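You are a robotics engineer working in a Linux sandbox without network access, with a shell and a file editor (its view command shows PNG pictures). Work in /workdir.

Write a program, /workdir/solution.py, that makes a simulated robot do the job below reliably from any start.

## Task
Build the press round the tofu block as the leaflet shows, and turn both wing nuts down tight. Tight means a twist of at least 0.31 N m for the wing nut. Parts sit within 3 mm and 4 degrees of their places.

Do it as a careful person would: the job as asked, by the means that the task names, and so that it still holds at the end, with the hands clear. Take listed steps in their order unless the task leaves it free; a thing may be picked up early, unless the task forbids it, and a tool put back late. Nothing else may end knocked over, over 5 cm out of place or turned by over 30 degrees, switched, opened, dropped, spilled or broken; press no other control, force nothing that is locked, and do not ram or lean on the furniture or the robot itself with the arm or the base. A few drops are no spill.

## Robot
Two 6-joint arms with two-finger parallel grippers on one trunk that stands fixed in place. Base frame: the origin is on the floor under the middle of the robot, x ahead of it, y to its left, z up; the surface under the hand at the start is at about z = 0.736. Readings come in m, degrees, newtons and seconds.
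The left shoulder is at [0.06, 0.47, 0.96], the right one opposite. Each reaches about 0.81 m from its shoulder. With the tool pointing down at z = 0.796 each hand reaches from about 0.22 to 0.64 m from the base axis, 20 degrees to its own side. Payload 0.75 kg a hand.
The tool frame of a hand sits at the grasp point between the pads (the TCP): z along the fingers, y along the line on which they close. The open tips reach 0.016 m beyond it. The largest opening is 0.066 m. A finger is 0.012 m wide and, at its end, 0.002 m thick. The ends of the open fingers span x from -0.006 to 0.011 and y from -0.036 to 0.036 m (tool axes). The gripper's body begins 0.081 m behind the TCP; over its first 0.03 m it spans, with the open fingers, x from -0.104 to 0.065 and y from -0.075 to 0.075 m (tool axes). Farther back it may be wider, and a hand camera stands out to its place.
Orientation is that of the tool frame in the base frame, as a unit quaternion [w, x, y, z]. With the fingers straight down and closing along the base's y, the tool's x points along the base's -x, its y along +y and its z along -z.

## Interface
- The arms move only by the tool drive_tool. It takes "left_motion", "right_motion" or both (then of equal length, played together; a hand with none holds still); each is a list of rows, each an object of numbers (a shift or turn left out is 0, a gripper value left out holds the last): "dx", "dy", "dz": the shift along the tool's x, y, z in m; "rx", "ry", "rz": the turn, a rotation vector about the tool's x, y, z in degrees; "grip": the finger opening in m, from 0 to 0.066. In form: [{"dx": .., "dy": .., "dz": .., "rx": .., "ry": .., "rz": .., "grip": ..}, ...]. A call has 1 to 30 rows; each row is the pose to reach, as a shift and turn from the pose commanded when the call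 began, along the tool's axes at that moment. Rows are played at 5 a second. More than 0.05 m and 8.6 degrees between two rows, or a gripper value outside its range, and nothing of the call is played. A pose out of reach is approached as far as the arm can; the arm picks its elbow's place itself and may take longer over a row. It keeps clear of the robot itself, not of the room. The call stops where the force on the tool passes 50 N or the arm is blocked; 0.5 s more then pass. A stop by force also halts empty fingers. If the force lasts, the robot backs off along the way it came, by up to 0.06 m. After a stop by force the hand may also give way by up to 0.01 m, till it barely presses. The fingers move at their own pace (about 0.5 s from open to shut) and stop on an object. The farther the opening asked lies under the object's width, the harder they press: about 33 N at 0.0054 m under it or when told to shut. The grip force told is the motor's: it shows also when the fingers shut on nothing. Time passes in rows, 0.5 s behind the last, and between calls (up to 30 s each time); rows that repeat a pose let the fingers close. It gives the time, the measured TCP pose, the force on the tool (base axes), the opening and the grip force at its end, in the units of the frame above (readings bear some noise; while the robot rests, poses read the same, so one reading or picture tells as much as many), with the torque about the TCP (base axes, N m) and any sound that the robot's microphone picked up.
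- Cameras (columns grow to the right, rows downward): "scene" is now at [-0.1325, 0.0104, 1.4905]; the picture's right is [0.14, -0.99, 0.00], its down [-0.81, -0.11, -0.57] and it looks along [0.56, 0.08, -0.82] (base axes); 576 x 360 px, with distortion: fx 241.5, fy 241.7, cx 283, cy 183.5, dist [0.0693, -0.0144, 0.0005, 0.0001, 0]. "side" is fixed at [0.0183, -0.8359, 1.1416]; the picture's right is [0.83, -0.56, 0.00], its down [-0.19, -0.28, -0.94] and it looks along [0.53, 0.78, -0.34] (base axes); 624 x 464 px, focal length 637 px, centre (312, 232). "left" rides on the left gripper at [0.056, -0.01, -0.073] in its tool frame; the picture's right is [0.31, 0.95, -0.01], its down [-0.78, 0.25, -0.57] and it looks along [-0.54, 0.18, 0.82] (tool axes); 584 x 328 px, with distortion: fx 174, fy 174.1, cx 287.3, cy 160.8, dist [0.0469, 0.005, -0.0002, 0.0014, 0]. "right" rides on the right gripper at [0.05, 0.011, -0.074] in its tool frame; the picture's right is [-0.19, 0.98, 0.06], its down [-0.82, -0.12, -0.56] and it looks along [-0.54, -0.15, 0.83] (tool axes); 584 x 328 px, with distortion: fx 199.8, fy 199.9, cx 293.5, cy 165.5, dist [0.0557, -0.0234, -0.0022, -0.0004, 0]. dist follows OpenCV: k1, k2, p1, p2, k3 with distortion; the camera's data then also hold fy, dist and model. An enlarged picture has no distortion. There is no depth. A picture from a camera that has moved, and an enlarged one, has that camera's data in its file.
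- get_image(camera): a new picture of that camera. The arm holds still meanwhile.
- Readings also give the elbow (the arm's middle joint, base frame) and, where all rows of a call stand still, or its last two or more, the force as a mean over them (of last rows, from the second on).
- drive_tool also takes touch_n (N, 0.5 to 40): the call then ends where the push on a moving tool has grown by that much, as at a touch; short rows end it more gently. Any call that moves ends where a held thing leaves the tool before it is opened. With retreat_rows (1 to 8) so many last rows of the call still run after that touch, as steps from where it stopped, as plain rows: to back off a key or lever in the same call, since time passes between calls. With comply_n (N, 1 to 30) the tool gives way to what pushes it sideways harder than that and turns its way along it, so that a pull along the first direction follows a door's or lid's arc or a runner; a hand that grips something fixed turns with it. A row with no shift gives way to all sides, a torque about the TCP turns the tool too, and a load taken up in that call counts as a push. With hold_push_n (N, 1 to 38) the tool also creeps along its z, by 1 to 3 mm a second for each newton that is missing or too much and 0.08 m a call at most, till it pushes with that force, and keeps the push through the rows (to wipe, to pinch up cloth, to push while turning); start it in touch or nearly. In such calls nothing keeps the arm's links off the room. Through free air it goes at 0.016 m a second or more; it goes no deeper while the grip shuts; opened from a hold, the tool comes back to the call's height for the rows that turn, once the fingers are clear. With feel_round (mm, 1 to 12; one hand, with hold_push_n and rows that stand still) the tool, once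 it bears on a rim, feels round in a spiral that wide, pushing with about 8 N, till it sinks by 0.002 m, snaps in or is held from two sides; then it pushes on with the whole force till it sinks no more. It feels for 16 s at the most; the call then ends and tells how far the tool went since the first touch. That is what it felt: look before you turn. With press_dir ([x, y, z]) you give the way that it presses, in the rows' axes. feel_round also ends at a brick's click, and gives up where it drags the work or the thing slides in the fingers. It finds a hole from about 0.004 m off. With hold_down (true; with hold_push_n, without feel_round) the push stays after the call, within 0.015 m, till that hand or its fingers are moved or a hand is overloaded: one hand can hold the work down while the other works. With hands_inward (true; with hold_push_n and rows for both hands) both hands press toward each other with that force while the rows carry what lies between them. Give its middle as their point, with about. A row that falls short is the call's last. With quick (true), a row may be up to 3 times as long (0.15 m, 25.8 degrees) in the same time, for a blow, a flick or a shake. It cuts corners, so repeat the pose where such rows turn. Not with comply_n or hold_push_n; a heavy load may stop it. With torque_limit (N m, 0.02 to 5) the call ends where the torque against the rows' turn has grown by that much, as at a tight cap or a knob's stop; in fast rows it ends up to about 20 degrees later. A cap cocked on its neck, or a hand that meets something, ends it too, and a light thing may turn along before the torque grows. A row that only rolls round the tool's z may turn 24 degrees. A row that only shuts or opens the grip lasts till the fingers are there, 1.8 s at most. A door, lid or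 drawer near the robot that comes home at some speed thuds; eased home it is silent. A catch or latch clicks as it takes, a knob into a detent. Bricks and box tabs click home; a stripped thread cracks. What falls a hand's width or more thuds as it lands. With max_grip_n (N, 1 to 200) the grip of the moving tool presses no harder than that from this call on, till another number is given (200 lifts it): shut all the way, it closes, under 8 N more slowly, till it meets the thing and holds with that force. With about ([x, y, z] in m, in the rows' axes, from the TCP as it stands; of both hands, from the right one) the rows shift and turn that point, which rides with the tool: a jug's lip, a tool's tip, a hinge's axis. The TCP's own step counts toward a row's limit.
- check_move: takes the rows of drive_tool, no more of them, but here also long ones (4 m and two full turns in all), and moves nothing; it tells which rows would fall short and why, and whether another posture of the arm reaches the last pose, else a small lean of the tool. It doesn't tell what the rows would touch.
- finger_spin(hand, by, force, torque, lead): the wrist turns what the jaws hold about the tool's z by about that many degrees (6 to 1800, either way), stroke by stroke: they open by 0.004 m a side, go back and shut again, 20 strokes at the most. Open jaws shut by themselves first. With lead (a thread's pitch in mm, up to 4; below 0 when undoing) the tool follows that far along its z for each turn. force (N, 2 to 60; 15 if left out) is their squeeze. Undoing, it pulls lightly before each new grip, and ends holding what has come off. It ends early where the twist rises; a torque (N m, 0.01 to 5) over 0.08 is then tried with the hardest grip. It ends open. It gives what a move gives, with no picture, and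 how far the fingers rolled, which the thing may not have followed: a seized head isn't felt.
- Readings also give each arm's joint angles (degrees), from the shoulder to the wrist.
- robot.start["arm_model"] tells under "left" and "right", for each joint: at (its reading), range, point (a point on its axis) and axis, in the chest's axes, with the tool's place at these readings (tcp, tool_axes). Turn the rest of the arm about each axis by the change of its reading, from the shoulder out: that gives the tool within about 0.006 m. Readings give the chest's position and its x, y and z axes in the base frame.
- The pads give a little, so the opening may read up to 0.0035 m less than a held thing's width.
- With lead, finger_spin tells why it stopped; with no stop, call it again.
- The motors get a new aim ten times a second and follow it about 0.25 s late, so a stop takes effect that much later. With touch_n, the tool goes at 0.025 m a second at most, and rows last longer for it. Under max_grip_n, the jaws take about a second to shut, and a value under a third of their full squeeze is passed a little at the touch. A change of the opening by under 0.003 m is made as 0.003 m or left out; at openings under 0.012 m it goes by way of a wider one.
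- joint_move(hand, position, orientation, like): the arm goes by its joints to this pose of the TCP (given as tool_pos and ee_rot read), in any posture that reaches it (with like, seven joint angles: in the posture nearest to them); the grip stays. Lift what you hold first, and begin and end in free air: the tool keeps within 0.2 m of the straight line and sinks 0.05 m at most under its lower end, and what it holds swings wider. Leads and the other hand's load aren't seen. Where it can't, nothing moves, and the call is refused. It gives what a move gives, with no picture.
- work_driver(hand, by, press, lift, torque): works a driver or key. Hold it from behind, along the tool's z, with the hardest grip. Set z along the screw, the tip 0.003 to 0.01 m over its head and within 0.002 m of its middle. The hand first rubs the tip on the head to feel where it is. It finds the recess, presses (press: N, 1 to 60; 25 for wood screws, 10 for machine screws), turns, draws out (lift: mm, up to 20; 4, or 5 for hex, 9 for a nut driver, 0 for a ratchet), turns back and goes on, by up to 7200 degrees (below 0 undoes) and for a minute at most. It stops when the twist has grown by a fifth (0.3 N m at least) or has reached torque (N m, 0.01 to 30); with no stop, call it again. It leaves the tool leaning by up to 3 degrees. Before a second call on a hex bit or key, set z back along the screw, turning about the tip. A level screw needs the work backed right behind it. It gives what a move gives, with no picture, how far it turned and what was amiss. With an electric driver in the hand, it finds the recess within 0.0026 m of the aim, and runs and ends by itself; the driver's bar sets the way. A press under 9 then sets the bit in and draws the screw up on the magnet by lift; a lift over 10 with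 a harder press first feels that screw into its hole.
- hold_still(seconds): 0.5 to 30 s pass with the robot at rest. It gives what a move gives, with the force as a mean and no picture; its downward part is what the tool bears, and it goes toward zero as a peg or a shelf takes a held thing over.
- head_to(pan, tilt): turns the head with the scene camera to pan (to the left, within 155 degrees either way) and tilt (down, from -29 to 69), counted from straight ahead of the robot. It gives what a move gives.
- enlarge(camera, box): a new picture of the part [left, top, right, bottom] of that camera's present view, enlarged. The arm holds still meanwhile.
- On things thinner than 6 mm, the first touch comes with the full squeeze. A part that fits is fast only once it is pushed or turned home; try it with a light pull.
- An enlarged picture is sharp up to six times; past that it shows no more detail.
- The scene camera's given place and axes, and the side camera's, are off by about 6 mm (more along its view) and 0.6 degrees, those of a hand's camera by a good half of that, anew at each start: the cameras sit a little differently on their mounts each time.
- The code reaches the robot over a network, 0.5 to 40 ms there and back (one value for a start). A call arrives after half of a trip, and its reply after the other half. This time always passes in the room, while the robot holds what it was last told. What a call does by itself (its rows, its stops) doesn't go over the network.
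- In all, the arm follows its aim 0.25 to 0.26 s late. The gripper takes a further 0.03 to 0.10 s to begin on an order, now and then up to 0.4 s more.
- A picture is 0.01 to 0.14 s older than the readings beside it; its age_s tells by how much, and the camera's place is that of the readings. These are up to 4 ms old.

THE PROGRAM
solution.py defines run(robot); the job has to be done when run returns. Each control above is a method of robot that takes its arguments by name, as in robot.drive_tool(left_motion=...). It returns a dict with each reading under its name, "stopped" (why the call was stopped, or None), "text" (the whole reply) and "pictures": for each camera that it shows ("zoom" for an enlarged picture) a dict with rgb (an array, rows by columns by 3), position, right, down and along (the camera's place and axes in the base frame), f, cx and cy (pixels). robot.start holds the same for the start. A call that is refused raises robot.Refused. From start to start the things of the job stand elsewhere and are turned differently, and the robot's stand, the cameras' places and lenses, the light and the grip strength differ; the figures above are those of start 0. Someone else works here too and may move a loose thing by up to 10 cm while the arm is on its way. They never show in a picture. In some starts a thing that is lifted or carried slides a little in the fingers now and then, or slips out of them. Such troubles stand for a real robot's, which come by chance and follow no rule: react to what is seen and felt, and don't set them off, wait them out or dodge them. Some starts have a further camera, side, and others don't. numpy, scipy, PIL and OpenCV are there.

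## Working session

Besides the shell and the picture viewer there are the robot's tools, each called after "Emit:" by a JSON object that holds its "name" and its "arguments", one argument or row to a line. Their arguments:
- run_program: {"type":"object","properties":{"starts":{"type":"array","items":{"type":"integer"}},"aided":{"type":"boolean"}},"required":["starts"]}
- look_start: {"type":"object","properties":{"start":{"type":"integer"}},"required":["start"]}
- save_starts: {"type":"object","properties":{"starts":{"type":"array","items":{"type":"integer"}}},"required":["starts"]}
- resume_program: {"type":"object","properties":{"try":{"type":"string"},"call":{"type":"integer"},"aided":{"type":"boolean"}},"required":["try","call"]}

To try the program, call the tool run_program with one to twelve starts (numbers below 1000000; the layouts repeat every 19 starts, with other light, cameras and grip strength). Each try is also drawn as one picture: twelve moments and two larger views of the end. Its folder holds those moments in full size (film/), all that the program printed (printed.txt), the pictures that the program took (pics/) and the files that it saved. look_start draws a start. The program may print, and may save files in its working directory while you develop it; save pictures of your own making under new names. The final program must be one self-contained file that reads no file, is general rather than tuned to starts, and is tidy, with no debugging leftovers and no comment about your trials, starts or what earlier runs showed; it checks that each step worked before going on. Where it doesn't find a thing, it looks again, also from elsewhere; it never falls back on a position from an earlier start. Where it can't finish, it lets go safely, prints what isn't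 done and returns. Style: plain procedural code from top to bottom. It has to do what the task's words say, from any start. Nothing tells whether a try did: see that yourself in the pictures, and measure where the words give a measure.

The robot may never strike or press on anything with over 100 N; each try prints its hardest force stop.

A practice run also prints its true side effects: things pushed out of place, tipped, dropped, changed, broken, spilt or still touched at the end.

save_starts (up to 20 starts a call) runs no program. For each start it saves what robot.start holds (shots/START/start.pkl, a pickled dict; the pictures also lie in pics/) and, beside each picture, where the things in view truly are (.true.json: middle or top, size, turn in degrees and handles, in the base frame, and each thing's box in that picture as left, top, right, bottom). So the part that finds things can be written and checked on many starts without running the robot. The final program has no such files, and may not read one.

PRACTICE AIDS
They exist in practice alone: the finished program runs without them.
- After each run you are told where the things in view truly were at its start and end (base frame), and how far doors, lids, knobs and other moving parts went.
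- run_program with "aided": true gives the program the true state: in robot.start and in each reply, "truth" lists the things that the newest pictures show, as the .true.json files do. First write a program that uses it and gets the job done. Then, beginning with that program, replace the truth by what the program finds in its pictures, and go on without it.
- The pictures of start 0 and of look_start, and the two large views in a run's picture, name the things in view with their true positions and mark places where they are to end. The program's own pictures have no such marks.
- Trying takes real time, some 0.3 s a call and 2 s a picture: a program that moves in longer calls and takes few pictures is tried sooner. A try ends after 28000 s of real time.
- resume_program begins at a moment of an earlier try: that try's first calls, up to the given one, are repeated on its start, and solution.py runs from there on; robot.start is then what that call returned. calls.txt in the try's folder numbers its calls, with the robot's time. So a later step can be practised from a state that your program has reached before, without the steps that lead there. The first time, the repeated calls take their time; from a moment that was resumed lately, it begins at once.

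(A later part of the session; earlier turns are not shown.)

```bash
cd /workdir && sed -n '8,115p' runs/016_start0/out.txt | tr -s ' ' | cut -c1-150; echo; tail -5 runs/016_start4/out.txt | tr -s ' '
```

```text
 checkpoint 52
PLAN dish 8.7 right at [ 0. 36. 7.] tilt 12 lean -22 w3 o13 (np.True_, array([-99.9, -35.8, 0. , 0. , 0. , -15. ]))
 [56] look dish m 0.80/100 views 0.78 0.95 hand [ 0.8 0.4 0.3 -0.1 -0. 0.1] moved [ 1. -0.1 0. 0. 0. -4.4]
 pick miss [ 0.4 0.3 1.1 0. -0.1 -0. ] opening 3.3 of 2.79
 [65] look tofu m 0.78/115 views 0.79 0.95 hand [ 0.3 0.7 0.2 -0.2 0.1 -0.1] moved [-0.4 0.7 0. 0. 0. -1. ]
 [67] look dish m 0.80/98 views 0.80 0.93 hand [ 0.1 0. 0.1 -0.1 0.1 0. ] moved [-0.2 -0.2 0. 0. 0. -2.1]
PLAN tofu 0.1 right at [ 0. 0. 12.] tilt 12 lean 0 w52 o66 
 [70] look tofu m 0.97/161 views 0.97 0.94 hand [-0.1 -0.3 -0.2 -0.1 0. -0. ] moved [ 8.7 -0.4 0. 0. 0. -1.1]
 pick miss [-0.1 0.2 2.2 0.1 -0.1 -0.1] opening 50.7 of 51.567567829886634
 [78] look tofu m 0.08/194 views 0.33 0.79 hand [ 0.4 -0.5 0.3 -0. 0.1 -0. ] moved [ 0.2 1.6 0.1 2.1 -0.1 0.4]
 [80] look tofu m 0.96/153 views 0.95 0.96 hand [ 0.3 -0.3 0.2 -0.2 0.1 -0.1] moved [ -0.2 1.1 -27.6 1. 1.3 -0. ]
 aim (0, 0, 26, 0) [0. 0. 0. 0. 0. 0.] 0.0
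 [83] look tofu m 0.96/149 views 0.97 0.96 hand [ 0.4 0. -0.4 -0.1 -0.1 -0. ] moved [-0.2 0. -0.2 0.2 -1.5 -0.1]
 line [-2.7 -2.1 -6.2 -0.7 0.7 -0. ] 4.3
 line [-1.2 -1.4 -3.1 -0.4 0.3 0. ] 2.3
 line [ 0.4 0.5 2.8 0.3 -0.3 0. ] 1.1
 [88] look tofu m 0.96/146 views 0.93 0.97 hand [ 0. 0.1 -0.1 -0. -0. 0.1] moved [-0. -0. 0. 0. -0.2 -0. ]
 line [-0.4 0.1 0.9 -0. -0.1 0.1] 0.4
 lower 0.4 6 [-0.3 0.4 -0.1 -0.1 -0.1 0.1]
 [92] look tofu m 0.97/148 views 0.93 0.98 hand [-0. -0. 0. 0. -0. -0.] moved [-0. -0.1 0. 0.2 -0.2 0. ]
 down [-0.1 0.3 -0.1 0.1 -0.3 0.1]
 [96] look tofu m 1.00/150 views 0.96 0.99 hand [ 0.5 -0.3 -0.3 0.1 0. 0. ] moved [ 0.4 -0.4 -0.3 -0.2 -0.9 0.1]
 PLACED tofu [ 0.6 -0.1 -0.4 -0.1 -1.2 0.2]
 took 51
 checkpoint 96
PLAN narrow side 1.4 left at [ 0. 0. 11.] tilt 0 lean 0 w12 o38 
 [100] look narrow side m 0.98/171 views 0.99 0.97 hand [ 0.4 0.2 0.1 0.1 -0. 0. ] moved [-0.1 -0. 0. 0. 0. 0.1]
 pick miss [-0.7 -1. -0.1 -0.5 -0.4 -0.1] opening 11.1 of 12.376216279172791
 [107] look narrow side m 0.97/174 views 0.97 0.97 hand [ 0.1 -0.3 -0. 0.1 -0.1 -0. ] moved [-0.1 -0.1 0.2 0.3 1. -0. ]
 aim (0, 35, 22, 0) [ 0. 0.5 2.4 0. 35.9 176.4] 1.1945948022676045
 [111] look narrow side m 0.82/110 views 0.83 0.97 hand [-0. -0.2 0.1 0. -0. 0. ] moved [ 0.5 0. -1.3 -0.1 0.1 0.2]
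 line [-1. -0.5 0.5 -0.1 0.2 -0.1] 1.3
 line [ 0. 3.2 -2.3 0.6 -0.2 0.4] 3.6
 line [ 0.2 1.4 -2.6 0.2 -0.3 0. ] 1.6
 line [ 0.4 0.6 -0.1 -0.1 -0.3 0. ] 0.8
 [117] look narrow side m 0.72/79 views 0.77 0.99 hand [ 0.1 0.1 -0.4 0. 0. 0. ] moved [-0.1 0. -0.2 -0.1 -2.5 0.1]
 line [ 0.8 -0.9 2.8 -0.4 -0.4 0.1] 1.5
 line [ 1. -2.5 2.2 -0.7 -0.3 0. ] 3.1
 line [-0.5 -0. 0.1 0.1 0.2 -0.1] 0.7
 lower -0.4 6 [ 0.4 -1.3 0.4 0. 0.2 -0. ]
 line [ 0.4 -1.5 0. -0.1 0.2 -0.1] 1.6
 line [-0.2 -0.9 0.1 -0. 0.4 -0.1] 1.0
 line [-0.1 -0.9 -0. 0. 0.3 -0.1] 1.0
 line [ 0.1 -0.5 0.2 0.1 0.3 -0. ] 0.5
 [127] look narrow side m 0.87/96 views 0.73 0.97 hand [-0.2 0. -0.1 0. -0. 0. ] moved [ 0.2 0. -0.1 -0.3 2.6 -0.2]
 down [-0.6 -0.5 -0.3 -0.2 2.8 -0.2]
 [131] look narrow side m 0.91/145 views 0.78 0.93 hand [-0.2 -0.2 -0.3 0.2 0.1 0.1] moved [-5.8 0.5 1.2 0.4 -3. -0.1]
 PLACED narrow side [-5.8 -0. 0.8 0.3 -0.2 -0.4]
 took 50
 checkpoint 131
PLAN narrow side 2.5 left at [41. 0. 11.] tilt -24 lean 0 w12 o38 
 [134] look narrow side m 0.98/205 views 0.92 0.99 hand [-0.1 0.2 -0.2 0.1 0. -0. ] moved [-0.1 -0. 0. 0. 0. 0. ]
 pick miss [-0. 0.4 0.7 0.2 0.6 0.2] opening 11.1 of 12.376216279172791
 [141] look narrow side m 0.96/188 views 0.95 0.98 hand [0.1 0.5 0.2 0.1 0.2 0.1] moved [ 0. -0.5 -0.5 -0.2 0.4 -0.1]
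 aim (0, -35, 22, 0) [ 0. -0.5 2.4 23. 0. 0. ] 1.5789713791434454
 [144] look narrow side m 0.94/201 views 0.81 0.96 hand [ 0.1 0.3 0.7 0.1 0.1 -0. ] moved [-0. 0.2 0.2 0. 0.2 -0.1]
 line [-2.9 1.7 -4.6 0.7 0.8 -0.5] 4.8
 line [ 0.3 -0.1 1.3 0.2 -0. 0.1] 0.6
 [148] look narrow side m 0.96/175 views 0.73 0.95 hand [-0. 0. -0. 0. -0. 0.] moved [-0. -0.4 -0.5 -0.1 0.3 -0. ]
 line [-0.3 -0. 1.1 0.2 0.2 -0. ] 0.4
 lower 0.6 6 [-0.2 -0. 0.9 0.2 0.2 -0.1]
 lower -2.9 6 [ 0.7 -0.6 0.2 -0.1 -0.1 -0.3]
 line [ 0.7 -0.6 0.2 -0.1 -0.1 -0.3] 1.1
 line [ 0.7 -0.6 0.2 -0.1 -0.1 -0.3] 1.1
 line [ 0.7 -0.6 0.2 -0.1 -0.1 -0.3] 1.1
 line [ 0.6 -0.5 0.2 -0.1 -0.1 -0.3] 0.9
 line [ 0.9 -0.5 0.2 -0.2 -0. -0.1] 1.1
 line [ 0.9 -0.5 0.2 -0.3 0. 0. ] 1.2
 [159] look narrow side m 0.86/173 views 0.75 0.95 hand [-0.1 0.1 0.1 0. -0. -0. ] moved [ 0. 0.1 0.2 0.1 -0.1 0. ]
 down [ 0.9 -0.4 0.6 -0.2 -0.1 0. ]
 [163] look narrow side m 0.96/166 views 0.83 0.96 hand [ 0.4 -0.3 0.2 0. 0.4 -0.1] moved [ 3.5 1.6 -0.3 0.2 0.8 -0.5]
 PLACED narrow side [ 4.4 1.2 0.4 0. 0.7 -0.5]
 took 38
 checkpoint 163
PLAN wide end 1.1 right at [48. 0. 27.] tilt 0 lean 0 w12 o38 
 [168] look wide end m 0.97/167 views 0.95 0.94 hand [-0.2 0.2 -0.2 -0.1 0.1 -0. ] moved [ 0.1 -0.1 0. 0. 0. -0. ]
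 pick miss [ 1. -0.2 1.4 -0. -0.3 0.1] opening 11.4 of 12.376216279172791
 [175] look wide end m 0.95/172 views 0.96 0.95 hand [-0.1 0.3 0.1 -0.1 0.1 0.2] moved [-0.2 0.2 -0.2 -0.2 -0.3 0.4]
 aim (-67, 0, 22, 90) [ 0. 0. 0. 0. 0. 180.] 0.04010440716435061
 [178] look wide end m 0.92/169 views 0.88 0.96 hand [ 0.2 0.3 0.3 0.1 0.1 -0. ] moved [-1.4 0.3 2. -0.1 -0.4 -0.1]
 line [-0.2 -0.2 1. 0.4 -0.3 -0.2] 0.4
 [181] look wide end m 0.91/168 views 0.90 0.97 hand [-0.1 -0. -0. 0. 0.1 0. ] moved [-0. -0.1 -0.1 0. 0.1 0. ]
 line [-0. -0.8 -1.4 0.2 0.2 -0. ] 0.7
 lower 18.7 6 [-0.7 0.4 17.8 0. 0.1 -0. ]
 lower 15.2 6 [ 0.4 1.5 17.3 0.2 -0.3 0.1]
 lower 11.7 6 [ 0. -0. 12.4 -0.3 -0. 0. ]
 lower 8.2 6 [ 0.1 0.1 12.3 -0.3 -0. 0. ]
 lower 5.3 6 [ 0.4 0.4 12.2 -0.2 -0.1 0. ]
 lower 5.3 5 [ 0.9 0.7 12.3 -0.1 -0.2 0. ]
 lower 5.3 4 [ 1. 1.7 12.3 0. -0.2 1.1]
 lower 5.3 3 [ 1.4 2.2 12.3 -0. -0.5 0.7]
 lower 5.3 2 [ 1.8 2.7 12.4 0.4 -0.4 0.7]
 lower 5.3 1 [ 1.7 2.8 12.3 0.2 -0.6 0.5]
 lower 5.3 0 [ 1.9 2.9 12.3 0.5 -0.5 0.5]
 [195] look wide end m 0.90/153 views 0.94 0.96 hand [ 0. 0. -0. -0. 0. 0.] moved [-0.1 -0. 0.3 -0.3 0.1 -0.3]
 line [-0.9 -0.9 -0.8 -0.1 -0.1 -0.2] 1.2
 line [ 0.5 0.5 0.2 0.2 -0.4 -0.2] 1.2
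 [199] look wide end m 0.91/170 views 0.90 0.97 hand [-0. -0. 0. 0. 0. -0.] moved [ 0.4 -0.1 -0.6 0.4 -0.2 0.1]
 line [-0. -0.1 0.1 0.4 -0.2 -0.1] 0.3
 lower 20.2 6 [-0. -0.1 20.2 0.3 -0.2 -0.1]
 lower 16.7 6 [ 0.6 0.5 18.7 0.4 -0.3 -0.1]
 lower 13.2 6 [ 1.2 1.1 16.3 0.5 -0.4 -0.1]
 lower 9.7 6 [ 0.8 0.6 11.8 0.3 -0.2 -0.1]
 lower 6.2 6 [ 1.9 1.4 12. 0.2 -0.2 -0.1]
 lower 6.2 5 [ 1.5 2.9 11. 0.5 -0. 0.3]
 lower 4.0 5 [ 1.8 2.5 9.3 0.4 -0.2 0.2]
 lower 4.0 4 [ 1.4 2.2 7. 0.6 -0.3 0.2]
 lower 0.5 4 [0.3 1.4 5.5 0.3 0. 0.1]

 checkpoint 50
PLAN dish 3.1 right at [-73. 25. 6.] tilt -0 lean -34 w3 o29 (np.True_, array([-105.8, -88.4, 0. , 0. , 0. , -15. ]))
 [54] look dish m 0.93/129 views 0.71 0.88 hand [ 0.1 0.5 -0.2 -0. 0. 0. ] moved [ 0.2 -0.1 0. 0. 0. -0. ]
 pick miss [-0.2 0.4 -0.9 -0.1 0.1 0.5] opening 2.0 of 3.0900000000000007
 [63] look tofu m 0.63/114 views 0.79 0.88 hand [-1. 0.6 -0.2 -0. -0.2 0.2] moved [ 3.4 1.1 0. 0. 0. -0.8]
```

```bash
cd /workdir && ls && wc -l src/*.py
```

```text
ba.py
build.py
dev.py
devlog.py
ed.py
jd.py
jl.py
m.py
mont.py
pics
runs
shots
sim.py
solution.py
src
start0
t1.py
t10.py
t11.py
t12.py
t13.py
t14.py
t2.py
t3.py
t4.py
t5.py
t6.py
t7.py
t8.py
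t9.py
   94 src/a_geometry.py
  230 src/b_shapes.py
  287 src/c_vision.py
   74 src/d_search.py
  100 src/e_kinematics.py
  148 src/f_motion.py
  233 src/g_look.py
  210 src/h_plan.py
   88 src/i_steps.py
   56 src/j_base.py
  158 src/k_build.py
 1678 total
```

```bash
cd /workdir && cat src/a_geometry.py src/b_shapes.py src/c_vision.py
```

```text
"""Builds the tofu press round the tofu block and tightens both wing nuts.

The parts are found by fitting their shapes to the edges in the pictures. The same fit tells where a hand truly is
and how a part sits in its fingers, so every part is aimed by sight and checked once it has been let go.
"""
import itertools

import cv2
import numpy as np
from scipy.ndimage import gaussian_filter1d
from scipy.spatial import ConvexHull
from scipy.spatial.transform import Rotation

MM = 0.001
DEG = np.pi / 180
X, Y, Z = np.eye(3)


class Failed(Exception):
    """A step did not work."""


# ---------------------------------------------------------------- geometry

def unit(v):
    return v / (np.linalg.norm(v, axis=-1, keepdims=True) + 1e-12)


def length(v):
    return float(np.linalg.norm(v))


def wrap(angle, period=2 * np.pi):
    return (angle + period / 2) % period - period / 2


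def ramp(value, low, high):
    return np.clip((value - low) / (high - low), 0, 1)


def interpolate(wanted, marks, rows):
    return np.stack([np.interp(wanted, marks, column) for column in np.transpose(rows)], 1)


def shift(by):
    pose = np.eye(4)
    pose[:3, 3] = by
    return pose


def turn(vector, about=(0, 0, 0)):
    pose = np.eye(4)
    pose[:3, :3] = cv2.Rodrigues(np.array(vector, float))[0]
    pose[:3, 3] = about - pose[:3, :3] @ about
    return pose


def turn_vector(pose):
    return Rotation.from_matrix(pose[:3, :3]).as_rotvec()


def inverse(pose):
    result = np.eye(4)
    result[:3, :3] = pose[:3, :3].T
    result[:3, 3] = -pose[:3, 3] @ pose[:3, :3]
    return result


def carry_points(pose, points):
    return np.asarray(points) @ pose[:3, :3].T + pose[:3, 3]


def twist(vector, about):
    """The motion that turns by vector[3:] about a point and shifts by vector[:3]."""
    return shift(vector[:3]) @ turn(vector[3:], about)


def difference(pose, goal):
    """The shift and turn that take pose to goal."""
    return np.r_[goal[:3, 3] - pose[:3, 3], turn_vector(goal @ inverse(pose))]


def between(pose, goal, share):
    return twist(difference(pose, goal) * share, pose[:3, 3]) @ pose


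def yaw_of(pose):
    return np.arctan2(pose[1, 0], pose[0, 0])


def level_pose(place, yaw):
    return shift(place) @ turn(Z * yaw)



# ---------------------------------------------------------------- shapes
# A shape is drawn in mm, with x along its length and its origin under its middle. It has lines (edges that can be
# seen) and solids (convex pieces that hide things and can be bumped into). A body is a shape with a pose.

PLAIN, WOOD, WHITE, GREEN, BLUE, BLACK, ANY = range(7)
DECK, BED, ROD_X, ROD_TOP = 22, 26, 103, 138
SIDE_Y, END_X, BOARD, NOTCH_WIDTH, NOTCH_DEPTH = 35, 67, 12, 13.5, 10.3
TOFU, PLATE, BAR, COLLAR, HUB = 40, 34, 18, 10, 10
DISH_FLOOR, TIP = 4, 16


def new_shape():
    return dict(lines=[], solids=[])


def add_line(shape, a, b, face1, face2, radius, paint, trust=1.0):
    """A straight edge between two faces, rounded with that radius."""
    a, b, face1, face2 = (np.array(v, float) for v in (a, b, face1, face2))
    size = length(b - a)
    along = (b - a) / size
    gap = min(radius + 0.7, size / 2)
    steps = np.linspace(gap, size - gap, max(1, int(size - 2 * gap)))
    core = a + steps[:, None] * along - radius * (face1 + face2) / max(1 + face1 @ face2, 0.2)
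    shape["lines"].append((core, along, face1, face2, radius, paint, trust))


def add_solid(shape, corners, paint, radius=0.0):
    corners = np.array(corners, float)
    planes = np.unique(np.round(ConvexHull(corners).equations, 5), axis=0)
    shape["solids"].append(dict(corners=corners, planes=planes, paint=paint, skin=0.2 + 0.35 * radius))


def box_corners(low, high):
    return [(x, y, z) for x in (low[0], high[0]) for y in (low[1], high[1]) for z in (low[2], high[2])]


def add_outline(shape, outline, width, radius, paint, trust=1.0):
    """The edges of an anticlockwise outline in x and z that is drawn out along y."""
    corners = np.array([(x, 0, z) for x, z in outline], float)
    ways = unit(np.roll(corners, -1, 0) - corners)
    faces = np.cross(Y, ways)
    for i, a in enumerate(corners):
        b = corners[(i + 1) % len(corners)]
        for side in (Y, -Y):
            add_line(shape, a + side * width / 2, b + side * width / 2, faces[i], side, radius, paint, trust)
        if faces[i - 1] @ ways[i] < 0:
            add_line(shape, a - Y * width / 2, a + Y * width / 2, faces[i - 1], faces[i], radius, paint, trust)


def add_block(shape, long, wide, foot, top, radius, paint, trust=1.0):
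    half = long / 2
    add_outline(shape, [(-half, foot), (half, foot), (half, top), (-half, top)], wide, radius, paint, trust)
    add_solid(shape, box_corners((-half, -wide / 2, foot), (half, wide / 2, top)), paint, radius)


def ring_ways(count):
    angles = np.arange(count) * 2 * np.pi / count
    return np.stack([np.cos(angles), np.sin(angles), 0 * angles], 1)


def add_circle(shape, centre, size, face, outward, radius, paint, trust=1.0):
    ways = ring_ways(int(8 * size))
    core = np.array(centre) + ways * size - radius * (face + outward * ways)
    for part in np.array_split(np.arange(len(ways)), 6):
        shape["lines"].append((core[part], np.cross(Z, ways[part]), face, outward * ways[part], radius, paint, trust))


def add_round(shape, x, size, foot, top, paint, trust=1.0):
    """An upright cylinder with its two flanks."""
    steps = np.linspace(foot + 1.5, top - 1.5, int(top - foot - 2))
    for along in (Z, -Z):
        shape["lines"].append((X * x + steps[:, None] * Z, along, 0 * Z, 0 * Z, size, paint, trust))
    add_solid(shape, [X * x + way * size + Z * z for way in ring_ways(12) for z in (foot, top)], paint, 1.0)


def distinct_ways(ways):
    return np.unique(np.round(ways * np.sign(ways @ [1, 0.31, 0.17])[:, None], 4), axis=0)


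def finished(shape, size):
    """The shape in metres (size is that of one drawn mm), with its lines as arrays of samples."""
    lines = shape["lines"]
    result = dict(solids=[], edges=np.eye(3), size=size)
    for solid in shape["solids"]:
        corners = solid["corners"] * size
        result["solids"].append(dict(corners=corners, planes=solid["planes"] * [1, 1, 1, size], paint=solid["paint"],
                                     skin=solid["skin"] * size, middle=corners.mean(0),
                                     span=np.linalg.norm(corners - corners.mean(0), axis=1).max()))
    result["corners"] = np.concatenate([solid["corners"] for solid in result["solids"]])
    result["firsts"] = np.cumsum([0] + [len(solid["corners"]) for solid in result["solids"]])[:-1]
    result["faces"] = distinct_ways(np.concatenate([solid["planes"][:, :3] for solid in result["solids"]]))
    result["span"] = np.linalg.norm(result["corners"], axis=1).max()
    result["top"] = result["corners"][:, 2].max()
    if lines:
        for column, name in enumerate(("core", "along", "face1", "face2")):
            result[name] = np.concatenate([np.broadcast_to(line[column], line[0].shape) for line in lines])
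        for column, name in enumerate(("radius", "paint", "trust"), 4):
            result[name] = np.concatenate([np.full(len(line[0]), line[column]) for line in lines])
        result["line"] = np.concatenate([np.full(len(line[0]), i) for i, line in enumerate(lines)])
        result["step"] = np.concatenate([np.arange(len(line[0])) - len(line[0]) // 2 for line in lines])
        result["core"] = result["core"] * size
        result["radius"] = result["radius"] * size
    return result


def box_shape(low, high):
    shape = new_shape()
    add_solid(shape, box_corners(low, high), ANY)
    return finished(shape, MM)


def board_shape(notch_at, high, below, above):
    shape = new_shape()
    half, t = notch_at + 1.5 * BOARD, BOARD / 2
    inner, outer = notch_at - NOTCH_WIDTH / 2, notch_at + NOTCH_WIDTH / 2
    rims = []
    for notched in (below, above):
        notch = [(-outer, 0), (-outer, NOTCH_DEPTH), (-inner, NOTCH_DEPTH), (-inner, 0)] if notched else []
        rims.append([(-half, 0)] + notch + [(-x, z) for x, z in notch[::-1]] + [(half, 0)])
    add_outline(shape, rims[0] + [(-x, high - z) for x, z in rims[1]], BOARD, 0.7, WOOD)
    add_solid(shape, box_corners((-half, -t, NOTCH_DEPTH * below), (half, t, high - NOTCH_DEPTH * above)), WOOD)
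    for low, top in ((-half, -outer), (-inner, inner), (outer, half)):
        add_solid(shape, box_corners((low, -t, 0), (top, t, high)), WOOD, 0.7)
    return shape


def dish_shape():
    shape = new_shape()
    add_solid(shape, box_corners((-69, -37, 0), (69, 37, DISH_FLOOR)), BLUE)
    for out, along, far, half in ((X, Y, 72.5, 31), (-X, Y, 72.5, 31), (Y, X, 40.5, 63), (-Y, X, 40.5, 63)):
        a, b = out * far + along * half, out * far - along * half
        add_line(shape, a + 8 * Z, b + 8 * Z, out, Z, 1.0, BLUE)
        add_line(shape, a - 2 * out, b - 2 * out, out, -Z, 1.0, BLUE, 0.5)
        add_line(shape, a + 8 * Z - 3 * out, b + 8 * Z - 3 * out, -out, Z, 0.5, BLUE, 0.5)
        add_solid(shape, box_corners(b - 3 * out - 5 * along, a + 5 * along + 8 * Z), BLUE)
    return shape


def tofu_shape(wide):
    shape = new_shape()
    add_block(shape, 114, wide, 0, TOFU, 2.5, WHITE)
    return shape


def part_shapes(size):
    shapes = {kind: new_shape() for kind in ("base", "plate", "bar", "collar", "nut")}
    shapes["tofu"] = tofu_shape(50)
    shapes["narrow side"] = board_shape(END_X, 20, False, True)
    shapes["wide end"] = board_shape(SIDE_Y, 40, True, True)
    shapes["wide side"] = board_shape(END_X, 40, True, True)
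    shapes["narrow end"] = board_shape(SIDE_Y, 20, True, False)
    add_block(shapes["base"], 244, 136, 4, DECK, 2.0, WOOD)
    add_block(shapes["base"], 120, 57, DECK, BED, 0.3, WOOD, 0.5)
    add_block(shapes["plate"], 119, 55, 0, 12, 1.5, WOOD)
    add_block(shapes["plate"], 72, 24, 12, PLATE, 1.5, WOOD)
    add_block(shapes["bar"], 244, 28, 0, BAR, 0.8, WOOD)
    for side in (-1, 1):
        x = side * ROD_X
        add_round(shapes["base"], x, 3.8, DECK + 6, ROD_TOP, ANY)
        add_circle(shapes["base"], (x, 0, ROD_TOP), 3.8, Z, 1, 1.0, ANY, 0.5)
        add_solid(shapes["base"], [X * x + way * 7.5 + Z * z for way in ring_ways(6) for z in (DECK, DECK + 6)], ANY)
        add_circle(shapes["bar"], (x, 0, BAR), 4.8, Z, -1, 0.0, WOOD, 0.5)
        wing = [(7.6, 1.4), (11.5, 1.4), (20.9, 10.6), (20.9, 19.6), (13, 19.8), (7.6, 11)]
        wing = [(side * along, z) for along, z in wing][::side]
        add_outline(shapes["nut"], wing, 3.7, 0.3, WOOD)
        add_solid(shapes["nut"], [(along, y, z) for along, z in wing for y in (-1.85, 1.85)], WOOD)
    for kind, paint, radius, hole, high in (("collar", GREEN, 10.8, 4.7, COLLAR), ("nut", WOOD, 8.25, 4.2, HUB)):
        add_round(shapes[kind], 0, radius, 0, high, paint)
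        add_circle(shapes[kind], Z * high, radius, Z, 1, 0.7, paint)
        add_circle(shapes[kind], Z * 0, radius, -Z, 1, 0.7, paint)
        add_circle(shapes[kind], Z * high, hole, Z, -1, 0.0, paint, 0.4)
    return {kind: finished(shape, size) for kind, shape in shapes.items()}


def gripper_shape(opening, lens):
    """The gripper in its tool frame; lens is the place of its camera. Only the fingers' ends have lines."""
    shape = new_shape()
    sections = ((-2.3, 7.7, 0, 1.6, TIP), (-14.4, 14.2, 3.4, 16.6, -17), (-28, 28, 5, 27, -40), (-27, 27, 6, 27, -50),
                (-20, 20, 6, 27, -72))
    for side in (-1, 1):
        levels = np.array([[(x, side * (opening / MM / 2 + y), z) for x, y in ((x0, y0), (x1, y0), (x1, y1), (x0, y1))]
                           for x0, x1, y0, y1, z in sections])
        tip, upper = levels[:2]
        faces = unit(np.cross(np.roll(tip, -1, 0) - tip, upper - tip))
        faces *= np.sign(((tip - levels[:2].mean((0, 1))) * faces).sum(1))[:, None]
        for i in range(4):
            add_line(shape, tip[i], upper[i], faces[i - 1], faces[i], 0.1, BLACK)
            add_line(shape, tip[i - 1], tip[i], faces[i - 1], Z, 0.1, BLACK)
        add_solid(shape, np.concatenate(levels[:2]), BLACK)
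        add_solid(shape, np.concatenate(levels[1:]), BLACK)
    rail = box_corners((-20, -75, -101), (20, 75, -74))
    flange = box_corners((-21, -75, -101), (21, 75, -96)) + box_corners((-37, -20, -101), (37, 20, -96))
    motor = box_corners((-42, -16, -190), (20, 16, -101))
    bracket = [(x, y, z) for y in (-22, 22)
               for x, z in ((-42, -135), (-42, -116), (-104, -92), (-118, -116), (-76, -140))]
    camera = box_corners(lens / MM - (10, 15, 24), lens / MM + (20, 15, 6))
    for corners in (rail, flange, motor, bracket, camera):
        add_solid(shape, corners, BLACK)
    shape = finished(shape, MM)
    shape["edges"] = distinct_ways(np.r_[shape["along"], [Z]])
    return shape


def gaps(shape, poses, bodies, far=0.03):
    """For each pose of the shape, how far it is at least from the nearest of the bodies (far at the most)."""
    result = np.full(len(poses), far)
    for body in bodies:
        other = body["shape"]
        local = inverse(body["pose"]) @ np.asarray(poses)
        axes = local[:, :3, :3].swapaxes(1, 2)
        corners = shape["corners"] @ axes + local[:, None, :3, 3]
        apart = np.maximum(corners.min(1) - other["corners"].max(0), other["corners"].min(0) - corners.max(1))
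        near = np.flatnonzero(apart.max(1) < far)
        if len(near):
            crossed = np.cross((shape["edges"] @ axes[near])[:, :, None], other["edges"]).reshape(len(near), -1, 3)
            ways = np.concatenate([unit(crossed + 1e-6), shape["faces"] @ axes[near],
                                   np.tile(other["faces"], (len(near), 1, 1))], 1).swapaxes(1, 2)
            own, theirs = (np.float32(points @ ways) for points in (corners[near], other["corners"]))
            low, high = (end.reduceat(own, shape["firsts"], 1)[:, :, None] for end in (np.minimum, np.maximum))
            under, over = (end.reduceat(theirs, other["firsts"], 1)[:, None] for end in (np.minimum, np.maximum))
            result[near] = np.minimum(result[near], np.maximum(low - over, under - high).max(3).min((1, 2)))
    return result


def lowest(shape, poses):
    poses = np.asarray(poses)
    return (poses[..., 2, :3] @ shape["corners"].T).min(-1) + poses[..., 2, 3]


# ---------------------------------------------------------------- pictures

def camera_pose(picture):
    axes = np.stack([picture["right"], picture["down"], picture["along"]], 1)
    pose = shift(picture["position"])
    pose[:3, :3] = Rotation.from_matrix(axes).as_matrix()
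    return pose


def project(view, points):
    local = carry_points(inverse(view["pose"]), points)
    depth = local[..., 2]
    return local[..., :2] / np.maximum(depth, 1e-4)[..., None] * view["f"] + view["centre"], depth


def pixel_rays(view, pixels):
    flat = (pixels - view["centre"]) / view["f"]
    return np.concatenate([flat, np.ones_like(flat[..., :1])], -1) @ view["pose"][:3, :3].T


def on_level(view, pixels, height):
    rays = pixel_rays(view, pixels)
    eye = view["pose"][:3, 3]
    return eye + rays * (height - eye[2]) / np.minimum(rays[..., 2:], -1e-3)


def table_grey(picture, table):
    """The colour that the bare table has in this camera."""
    rgb = cv2.blur(picture["rgb"].astype(np.float32), (3, 3))[::2, ::2]
    view = dict(pose=camera_pose(picture), f=picture["f"], centre=np.array([picture["cx"], picture["cy"]]))
    rows, columns = np.indices(rgb.shape[:2]) * 2.0
    spots = on_level(view, np.stack([columns, rows], -1), table)
    colours = rgb[(abs(spots[..., 0] - 0.48) < 0.22) & (abs(spots[..., 1]) < 0.5)] + 1
    colours = colours[colours.sum(1) > 0.6 * np.percentile(colours.sum(1), 70)]
    tints = np.log(colours[:, 0] / colours[:, 2])
    return np.median(colours[tints < np.percentile(tints, 20) + 0.12], 0)


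def make_view(picture, grey, pose):
    """A picture without distortion and colour cast, with maps of how well each pixel suits each paint."""
    rgb = picture["rgb"].astype(np.float32)
    f, cx, cy = picture["f"], picture["cx"], picture["cy"]
    height, width = rgb.shape[:2]
    valid = np.ones((height, width), np.uint8)
    if np.any(picture.get("dist", 0)):
        lens = np.array([[f, 0, cx], [0, picture["fy"], cy], [0, 0, 1.0]])
        ideal = np.array([[f, 0, cx], [0, f, cy], [0, 0, 1.0]])
        maps = cv2.initUndistortRectifyMap(lens, np.array(picture["dist"], float), None, ideal, (width, height), 5)
        rgb = cv2.remap(rgb, *maps, cv2.INTER_CUBIC, borderMode=cv2.BORDER_REPLICATE).clip(0)
        valid = cv2.remap(valid, *maps, cv2.INTER_NEAREST)
    valid = cv2.erode(valid, np.ones((7, 7), np.uint8), borderValue=0)
    picture = dict(rgb=rgb.clip(0, 255).astype(np.uint8))
    rgb = rgb / grey.astype(np.float32)
    red, green, blue = cv2.split(rgb)
    light = 0.3 * red + 0.55 * green + 0.15 * blue
    tones = cv2.merge([light, 0.7 * (red - blue), 1.2 * (green - (red + blue) / 2)])
    red, green, blue = cv2.split(cv2.GaussianBlur(rgb, (0, 0), 0.8))
    warmth = (red - blue) / (red + 0.05)
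    wood = ramp(warmth, 0.2, 0.33)
    white = np.maximum(ramp(warmth, 0.04, 0.1) * ramp(red, 0.7, 1.1), ramp(light, 1.25, 1.5)) * ramp(warmth, 0.42, 0.3)
    leaf = ramp((green - red) / (green + 0.08), 0.1, 0.25) * ramp((green - blue) / (green + 0.08), -0.03, 0.04)
    plain = 1 - np.maximum(np.maximum(wood, leaf), 0.6 * white)
    cool, black = ramp(warmth, 0.02, -0.06), ramp(red, 0.95, 0.6) * (1 - wood)
    paints = np.stack([plain, wood, white, leaf, cool, black, np.full_like(red, 0.8)], -1)
    return dict(pose=pose, f=f, centre=np.array([cx, cy]) - 0.5, tones=tones, paints=paints, valid=valid > 0,
                rgb=picture["rgb"])


def in_picture(view, pixels, depth):
    height, width = view["valid"].shape
    columns = np.clip(pixels[..., 0], 0, width - 1).astype(int)
    rows = np.clip(pixels[..., 1], 0, height - 1).astype(int)
    return view["valid"][rows, columns] & (depth > 0.02)


def read_at(image, pixels):
    spots = pixels.reshape(len(pixels), -1, 2).astype(np.float32)
    values = cv2.remap(image, spots, None, cv2.INTER_LINEAR, borderMode=cv2.BORDER_REPLICATE)
    return values.reshape(pixels.shape[:-1] + image.shape[2:])


# ---------------------------------------------------------------- fitting shapes to edges

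def first_hits(eye, points, bodies):
    """Where the rays from eye through points first meet a body (1 is at the point), and the paint there."""
    reach = np.full(len(points), np.inf)
    paint = np.full(len(points), PLAIN)
    ways = unit(points - eye)
    for body in bodies:
        axes = body["pose"][:3, :3]
        start = (eye - body["pose"][:3, 3]) @ axes
        for solid in body["shape"]["solids"]:
            to_middle = axes @ (solid["middle"] - start)
            grown = body.get("margin", 0) - solid["skin"]
            span = solid["span"] + 2 * body.get("margin", 0)
            near = np.flatnonzero(to_middle @ to_middle - (ways @ to_middle) ** 2 < span ** 2)
            if not len(near):
                continue
            outside = solid["planes"][:, :3] @ start + solid["planes"][:, 3] - grown
            rate = (points[near] - eye) @ (axes @ solid["planes"][:, :3].T)
            crossing = -outside / np.where(abs(rate) < 1e-12, 1e-12, rate)
            enter = np.where(rate < 0, crossing, 0).max(1)
            leave = np.where(rate >= 0, crossing, np.inf).min(1)
            hit = (enter < leave) & (enter < reach[near]) & (enter > 0)
            reach[near[hit]] = enter[hit]
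            paint[near[hit]] = solid["paint"]
    return reach, paint


def visible_samples(view, bodies, others, spacing):
    """Points on those edges of the bodies that the view shows, about so many pixels apart."""
    eye = view["pose"][:3, 3]
    found = []
    for number, body in enumerate(bodies):
        shape = body["shape"]
        sight = unit(shape["core"] - carry_points(inverse(body["pose"]), eye))
        facing1, facing2 = -(sight * shape["face1"]).sum(1), -(sight * shape["face2"]).sum(1)
        bisector = shape["face1"] + shape["face2"]
        flank = ~bisector.any(1)
        across = np.cross(shape["along"], sight)
        slant = np.linalg.norm(across, axis=1)
        across = unit(across) * np.where((across * bisector).sum(1) < 0, -1, 1)[:, None]
        crease = np.minimum(facing1, facing2) > 0.02
        local = shape["core"] + shape["radius"][:, None] * np.where(crease[:, None], unit(bisector), across)
        points = carry_points(body["pose"], local)
        pixels, depth = project(view, points)
        density = view["f"] / np.maximum(depth, 0.02) * MM
        stride = np.clip(np.round(spacing / (density * slant + 1e-6)), 1, 14).astype(int)
        keep = (flank | (np.maximum(facing1, facing2) > 0.02)) & (slant > 0.25) & (shape["step"] % stride == 0)
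        keep = np.flatnonzero(keep & in_picture(view, pixels, depth))
        way, out = (project(view, carry_points(body["pose"], local[keep] + 1e-5 * v[keep]))[0] - pixels[keep]
                    for v in (shape["along"], across))
        normal = unit(way)[:, ::-1] * [1, -1]
        normal *= np.where((normal * out).sum(1) < 0, -1, 1)[:, None]
        found.append(dict(body=np.full(len(keep), number), local=local[keep], point=points[keep], pixel=pixels[keep],
                          normal=normal, density=density[keep], crease=crease[keep], paint=shape["paint"][keep],
                          trust=shape["trust"][keep], line=shape["line"][keep] + 1000 * number,
                          out=across[keep] @ body["pose"][:3, :3].T))
    samples = {name: np.concatenate([one[name] for one in found]) for name in found[0]}
    count = len(samples["point"])
    beside = samples["point"] + samples["out"] * (2.5 * MM / samples["density"])[:, None]
    reach, paint = first_hits(eye, np.concatenate([samples["point"], beside]), bodies + others)
    distance = np.linalg.norm(samples["point"] - eye, axis=1)
    samples["behind"] = np.where(samples["crease"], samples["paint"], paint[count:])
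    clear = (1 - reach[:count]) * distance < 0.5 * MM
    return {name: values[clear] for name, values in samples.items()}


def edge_candidates(view, samples, reach):
    """For each sample the offsets of the likeliest edges along its normal, and how good they look."""
    step = 0.5 if reach.max() < 12 else 1.0
    half = int((reach.max() + 4) / step)
    offsets = np.arange(-half, half + 1) * step
    normal = samples["normal"][:, None]
    spots = samples["pixel"][:, None] + offsets[:, None] * normal
    tones = sum(read_at(view["tones"], spots + k * normal[..., ::-1] * [1, -1]) for k in (-1.5, 0, 1.5)) / 3
    slope = gaussian_filter1d(tones, 0.8 / step, axis=1, order=1) / step
    strength = np.linalg.norm(slope, axis=2)
    contrast = 3 * strength / (tones[..., 0] + 0.3)
    paints = read_at(view["paints"], spots)
    rows = np.arange(len(spots))
    inside = np.roll(paints[rows, :, samples["paint"]], int(2 / step), 1)
    outside = np.roll(paints[rows, :, samples["behind"]], -int(3 / step), 1)
    quality = contrast ** 2 / (contrast ** 2 + 0.1 ** 2) * (0.15 + 0.85 * inside) * (0.3 + 0.7 * outside)
    before, after = np.roll(strength, 1, 1), np.roll(strength, -1, 1)
    quality *= (strength > before) & (strength >= after) & (abs(offsets) <= reach[:, None])
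    places = offsets + step * 0.5 * (before - after) / np.minimum(before + after - 2 * strength, -1e-9)
    best = np.argsort(-quality, 1)[:, :4]
    quality = np.take_along_axis(quality, best, 1)
    return np.where(quality > 0, np.take_along_axis(places, best, 1), 0), quality


def freedom(members, about, spread, axes=np.eye(3)):
    """Bodies and views that may move together. spread: the likely shifts and turns along axes, or a covariance."""
    spread = np.array(spread, float)
    if spread.ndim == 2:
        basis = np.linalg.cholesky(spread + 1e-12 * np.eye(6))
    else:
        basis = (np.kron(np.eye(2), axes) * spread)[:, spread > 0]
    return dict(members=members, about=np.array(about), basis=basis, amount=np.zeros(basis.shape[1]))


def sliding(body, far, angle):
    return freedom([body], body["pose"][:3, 3], [far, far, 0, 0, 0, angle])


def among(thing, things):
    return any(thing is other for other in things)


def sample_rates(view, bodies, samples, freedoms):
    """How far each sample moves along its normal, in pixels, with each way in which things may move."""
    local = carry_points(inverse(view["pose"]), samples["point"])
    normal = samples["normal"]
    pull = np.c_[normal, -(normal * local[:, :2]).sum(1) / local[:, 2]] * (view["f"] / local[:, 2:])
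    pull = pull @ view["pose"][:3, :3].T
    blocks = []
    for free in freedoms:
        moves = np.array([among(body, free["members"]) for body in bodies], float) - among(view, free["members"])
        rates = np.c_[pull, np.cross(samples["point"] - free["about"], pull)] @ free["basis"]
        blocks.append(rates * moves[samples["body"], None])
    return np.concatenate(blocks, 1)


def match_edges(rates, places, quality, weight, amount, starts, blurs):
    """Improves several guesses at once while the pull of the edges is narrowed; gives the best and its doubt."""
    rates, places, quality = (v.astype(np.float32) for v in (rates, places, quality))
    size = len(amount)
    steps = starts
    for blur in blurs:
        misses = places - (steps.astype(np.float32) @ rates.T)[..., None]
        likely = quality * np.exp(-0.5 * np.minimum((misses / blur) ** 2, 40))
        total = likely.sum(2)
        pull = weight * np.minimum(total, 1) * total / (total + 0.1) / (1 + 0.3 * blur ** 2)
        miss = (likely * misses).sum(2) / (total + 1e-9)
        stiffness = (rates.T * pull[:, None]) @ rates + np.eye(size)
        steps = steps + np.linalg.solve(stiffness, ((pull * miss) @ rates - steps - amount)[..., None])[..., 0]
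    scores = likely.max(2) @ np.sqrt(weight) - 0.5 * ((steps + amount) ** 2).sum(1)
    return steps[np.argmax(scores)], np.linalg.inv(stiffness[np.argmax(scores)])


def fit(views, bodies, freedoms, others=(), rounds=3, guess=True):
    """Moves what is free till the bodies' edges lie on the pictures' edges. others only hide things.

    Each body gets "seen" (its samples in sight) and "match" (the share of them that found their edge); each freedom
    gets "doubt", the covariance that is left.
    """
    random = np.random.default_rng(0)
    size = sum(len(free["amount"]) for free in freedoms)
    doubt = np.eye(size)
    for body in bodies:
        body.update(seen=0, match=0.0)
    for view in views:
        view["match"] = 0.0
    for free in freedoms:
        free["doubt"] = free["basis"] @ free["basis"].T
    for lap in range(rounds):
        columns = []
        for number, view in enumerate(views):
            samples = visible_samples(view, bodies, list(others) + view.get("hiding", []), 9 if lap == 0 else 6)
            if len(samples["body"]) < 3:
                continue
            rates = sample_rates(view, bodies, samples, freedoms)
            spread = np.sqrt(((rates @ doubt) * rates).sum(1))
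            places, quality = edge_candidates(view, samples, np.minimum(3 * spread + (5 if lap == 1 else 3), 70))
            _, line, counts = np.unique(samples["line"], return_inverse=True, return_counts=True)
            bias = 0.15 ** 2 + (np.where(samples["crease"], 0.2, 0.1) * samples["density"]) ** 2
            weight = samples["trust"] * np.where(samples["crease"], 0.4, 1) / (0.3 ** 2 + counts[line] * bias)
            columns.append((rates, places, quality, weight, spread, samples["body"], np.full(len(weight), number),
                            samples["trust"] * np.where(samples["behind"] == samples["paint"], 0.3, 1)))
            view["last"] = (samples, places, quality)
        if not columns:
            return
        rates, places, quality, weight, spread, owner, source, worth = (np.concatenate(c) for c in zip(*columns))
        amount = np.concatenate([free["amount"] for free in freedoms])
        starts = np.zeros((1, size))
        blurs = [2.0, 1.4, 1.0, 0.8, 0.8] if lap < rounds - 1 else [1.0, 0.8, 0.8, 0.8]
        wide = np.percentile(spread, 85)
        if guess and lap == 0 and wide > 1.5:
            blur = float(np.clip(0.3 * wide, 2, 7))
            some = random.permutation(len(weight))[:300]
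            guesses = random.normal(size=(3000 if wide > 5 else 400, size))
            guesses *= random.uniform(0.2, 1.3, (len(guesses), 1))
            misses = ((places[some] - (guesses @ rates[some].T)[..., None]) / blur).astype(np.float32)
            scores = (quality[some].astype(np.float32) / (1 + misses ** 2)).max(2) @ np.sqrt(weight[some])
            starts = np.r_[starts, guesses[np.argsort(-scores)[:24 if wide > 5 else 8]]]
            blurs = np.geomspace(blur * 1.2, 1.2, 9)
        step, doubt = match_edges(rates, places, quality, weight, amount, starts, blurs)
        first = 0
        for free in freedoms:
            own = slice(first, first + len(free["amount"]))
            first = own.stop
            motion = twist(free["basis"] @ step[own], free["about"])
            free["amount"] = free["amount"] + step[own]
            free["doubt"] = free["basis"] @ doubt[own, own] @ free["basis"].T
            free["about"] = carry_points(motion, free["about"])
            for member in free["members"]:
                member["pose"] = motion @ member["pose"]
    hits = ramp((quality * np.exp(-0.5 * ((places - (rates @ step)[:, None]) / 1.3) ** 2)).max(1), 0.05, 0.4)
    for number, body in enumerate(bodies):
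        own = owner == number
        body.update(seen=int(own.sum()), match=float(hits[own] @ worth[own] / (worth[own].sum() + 1e-9)))
    for number, view in enumerate(views):
        own = source == number
        view["match"] = float(hits[own] @ worth[own] / (worth[own].sum() + 1e-9))
```

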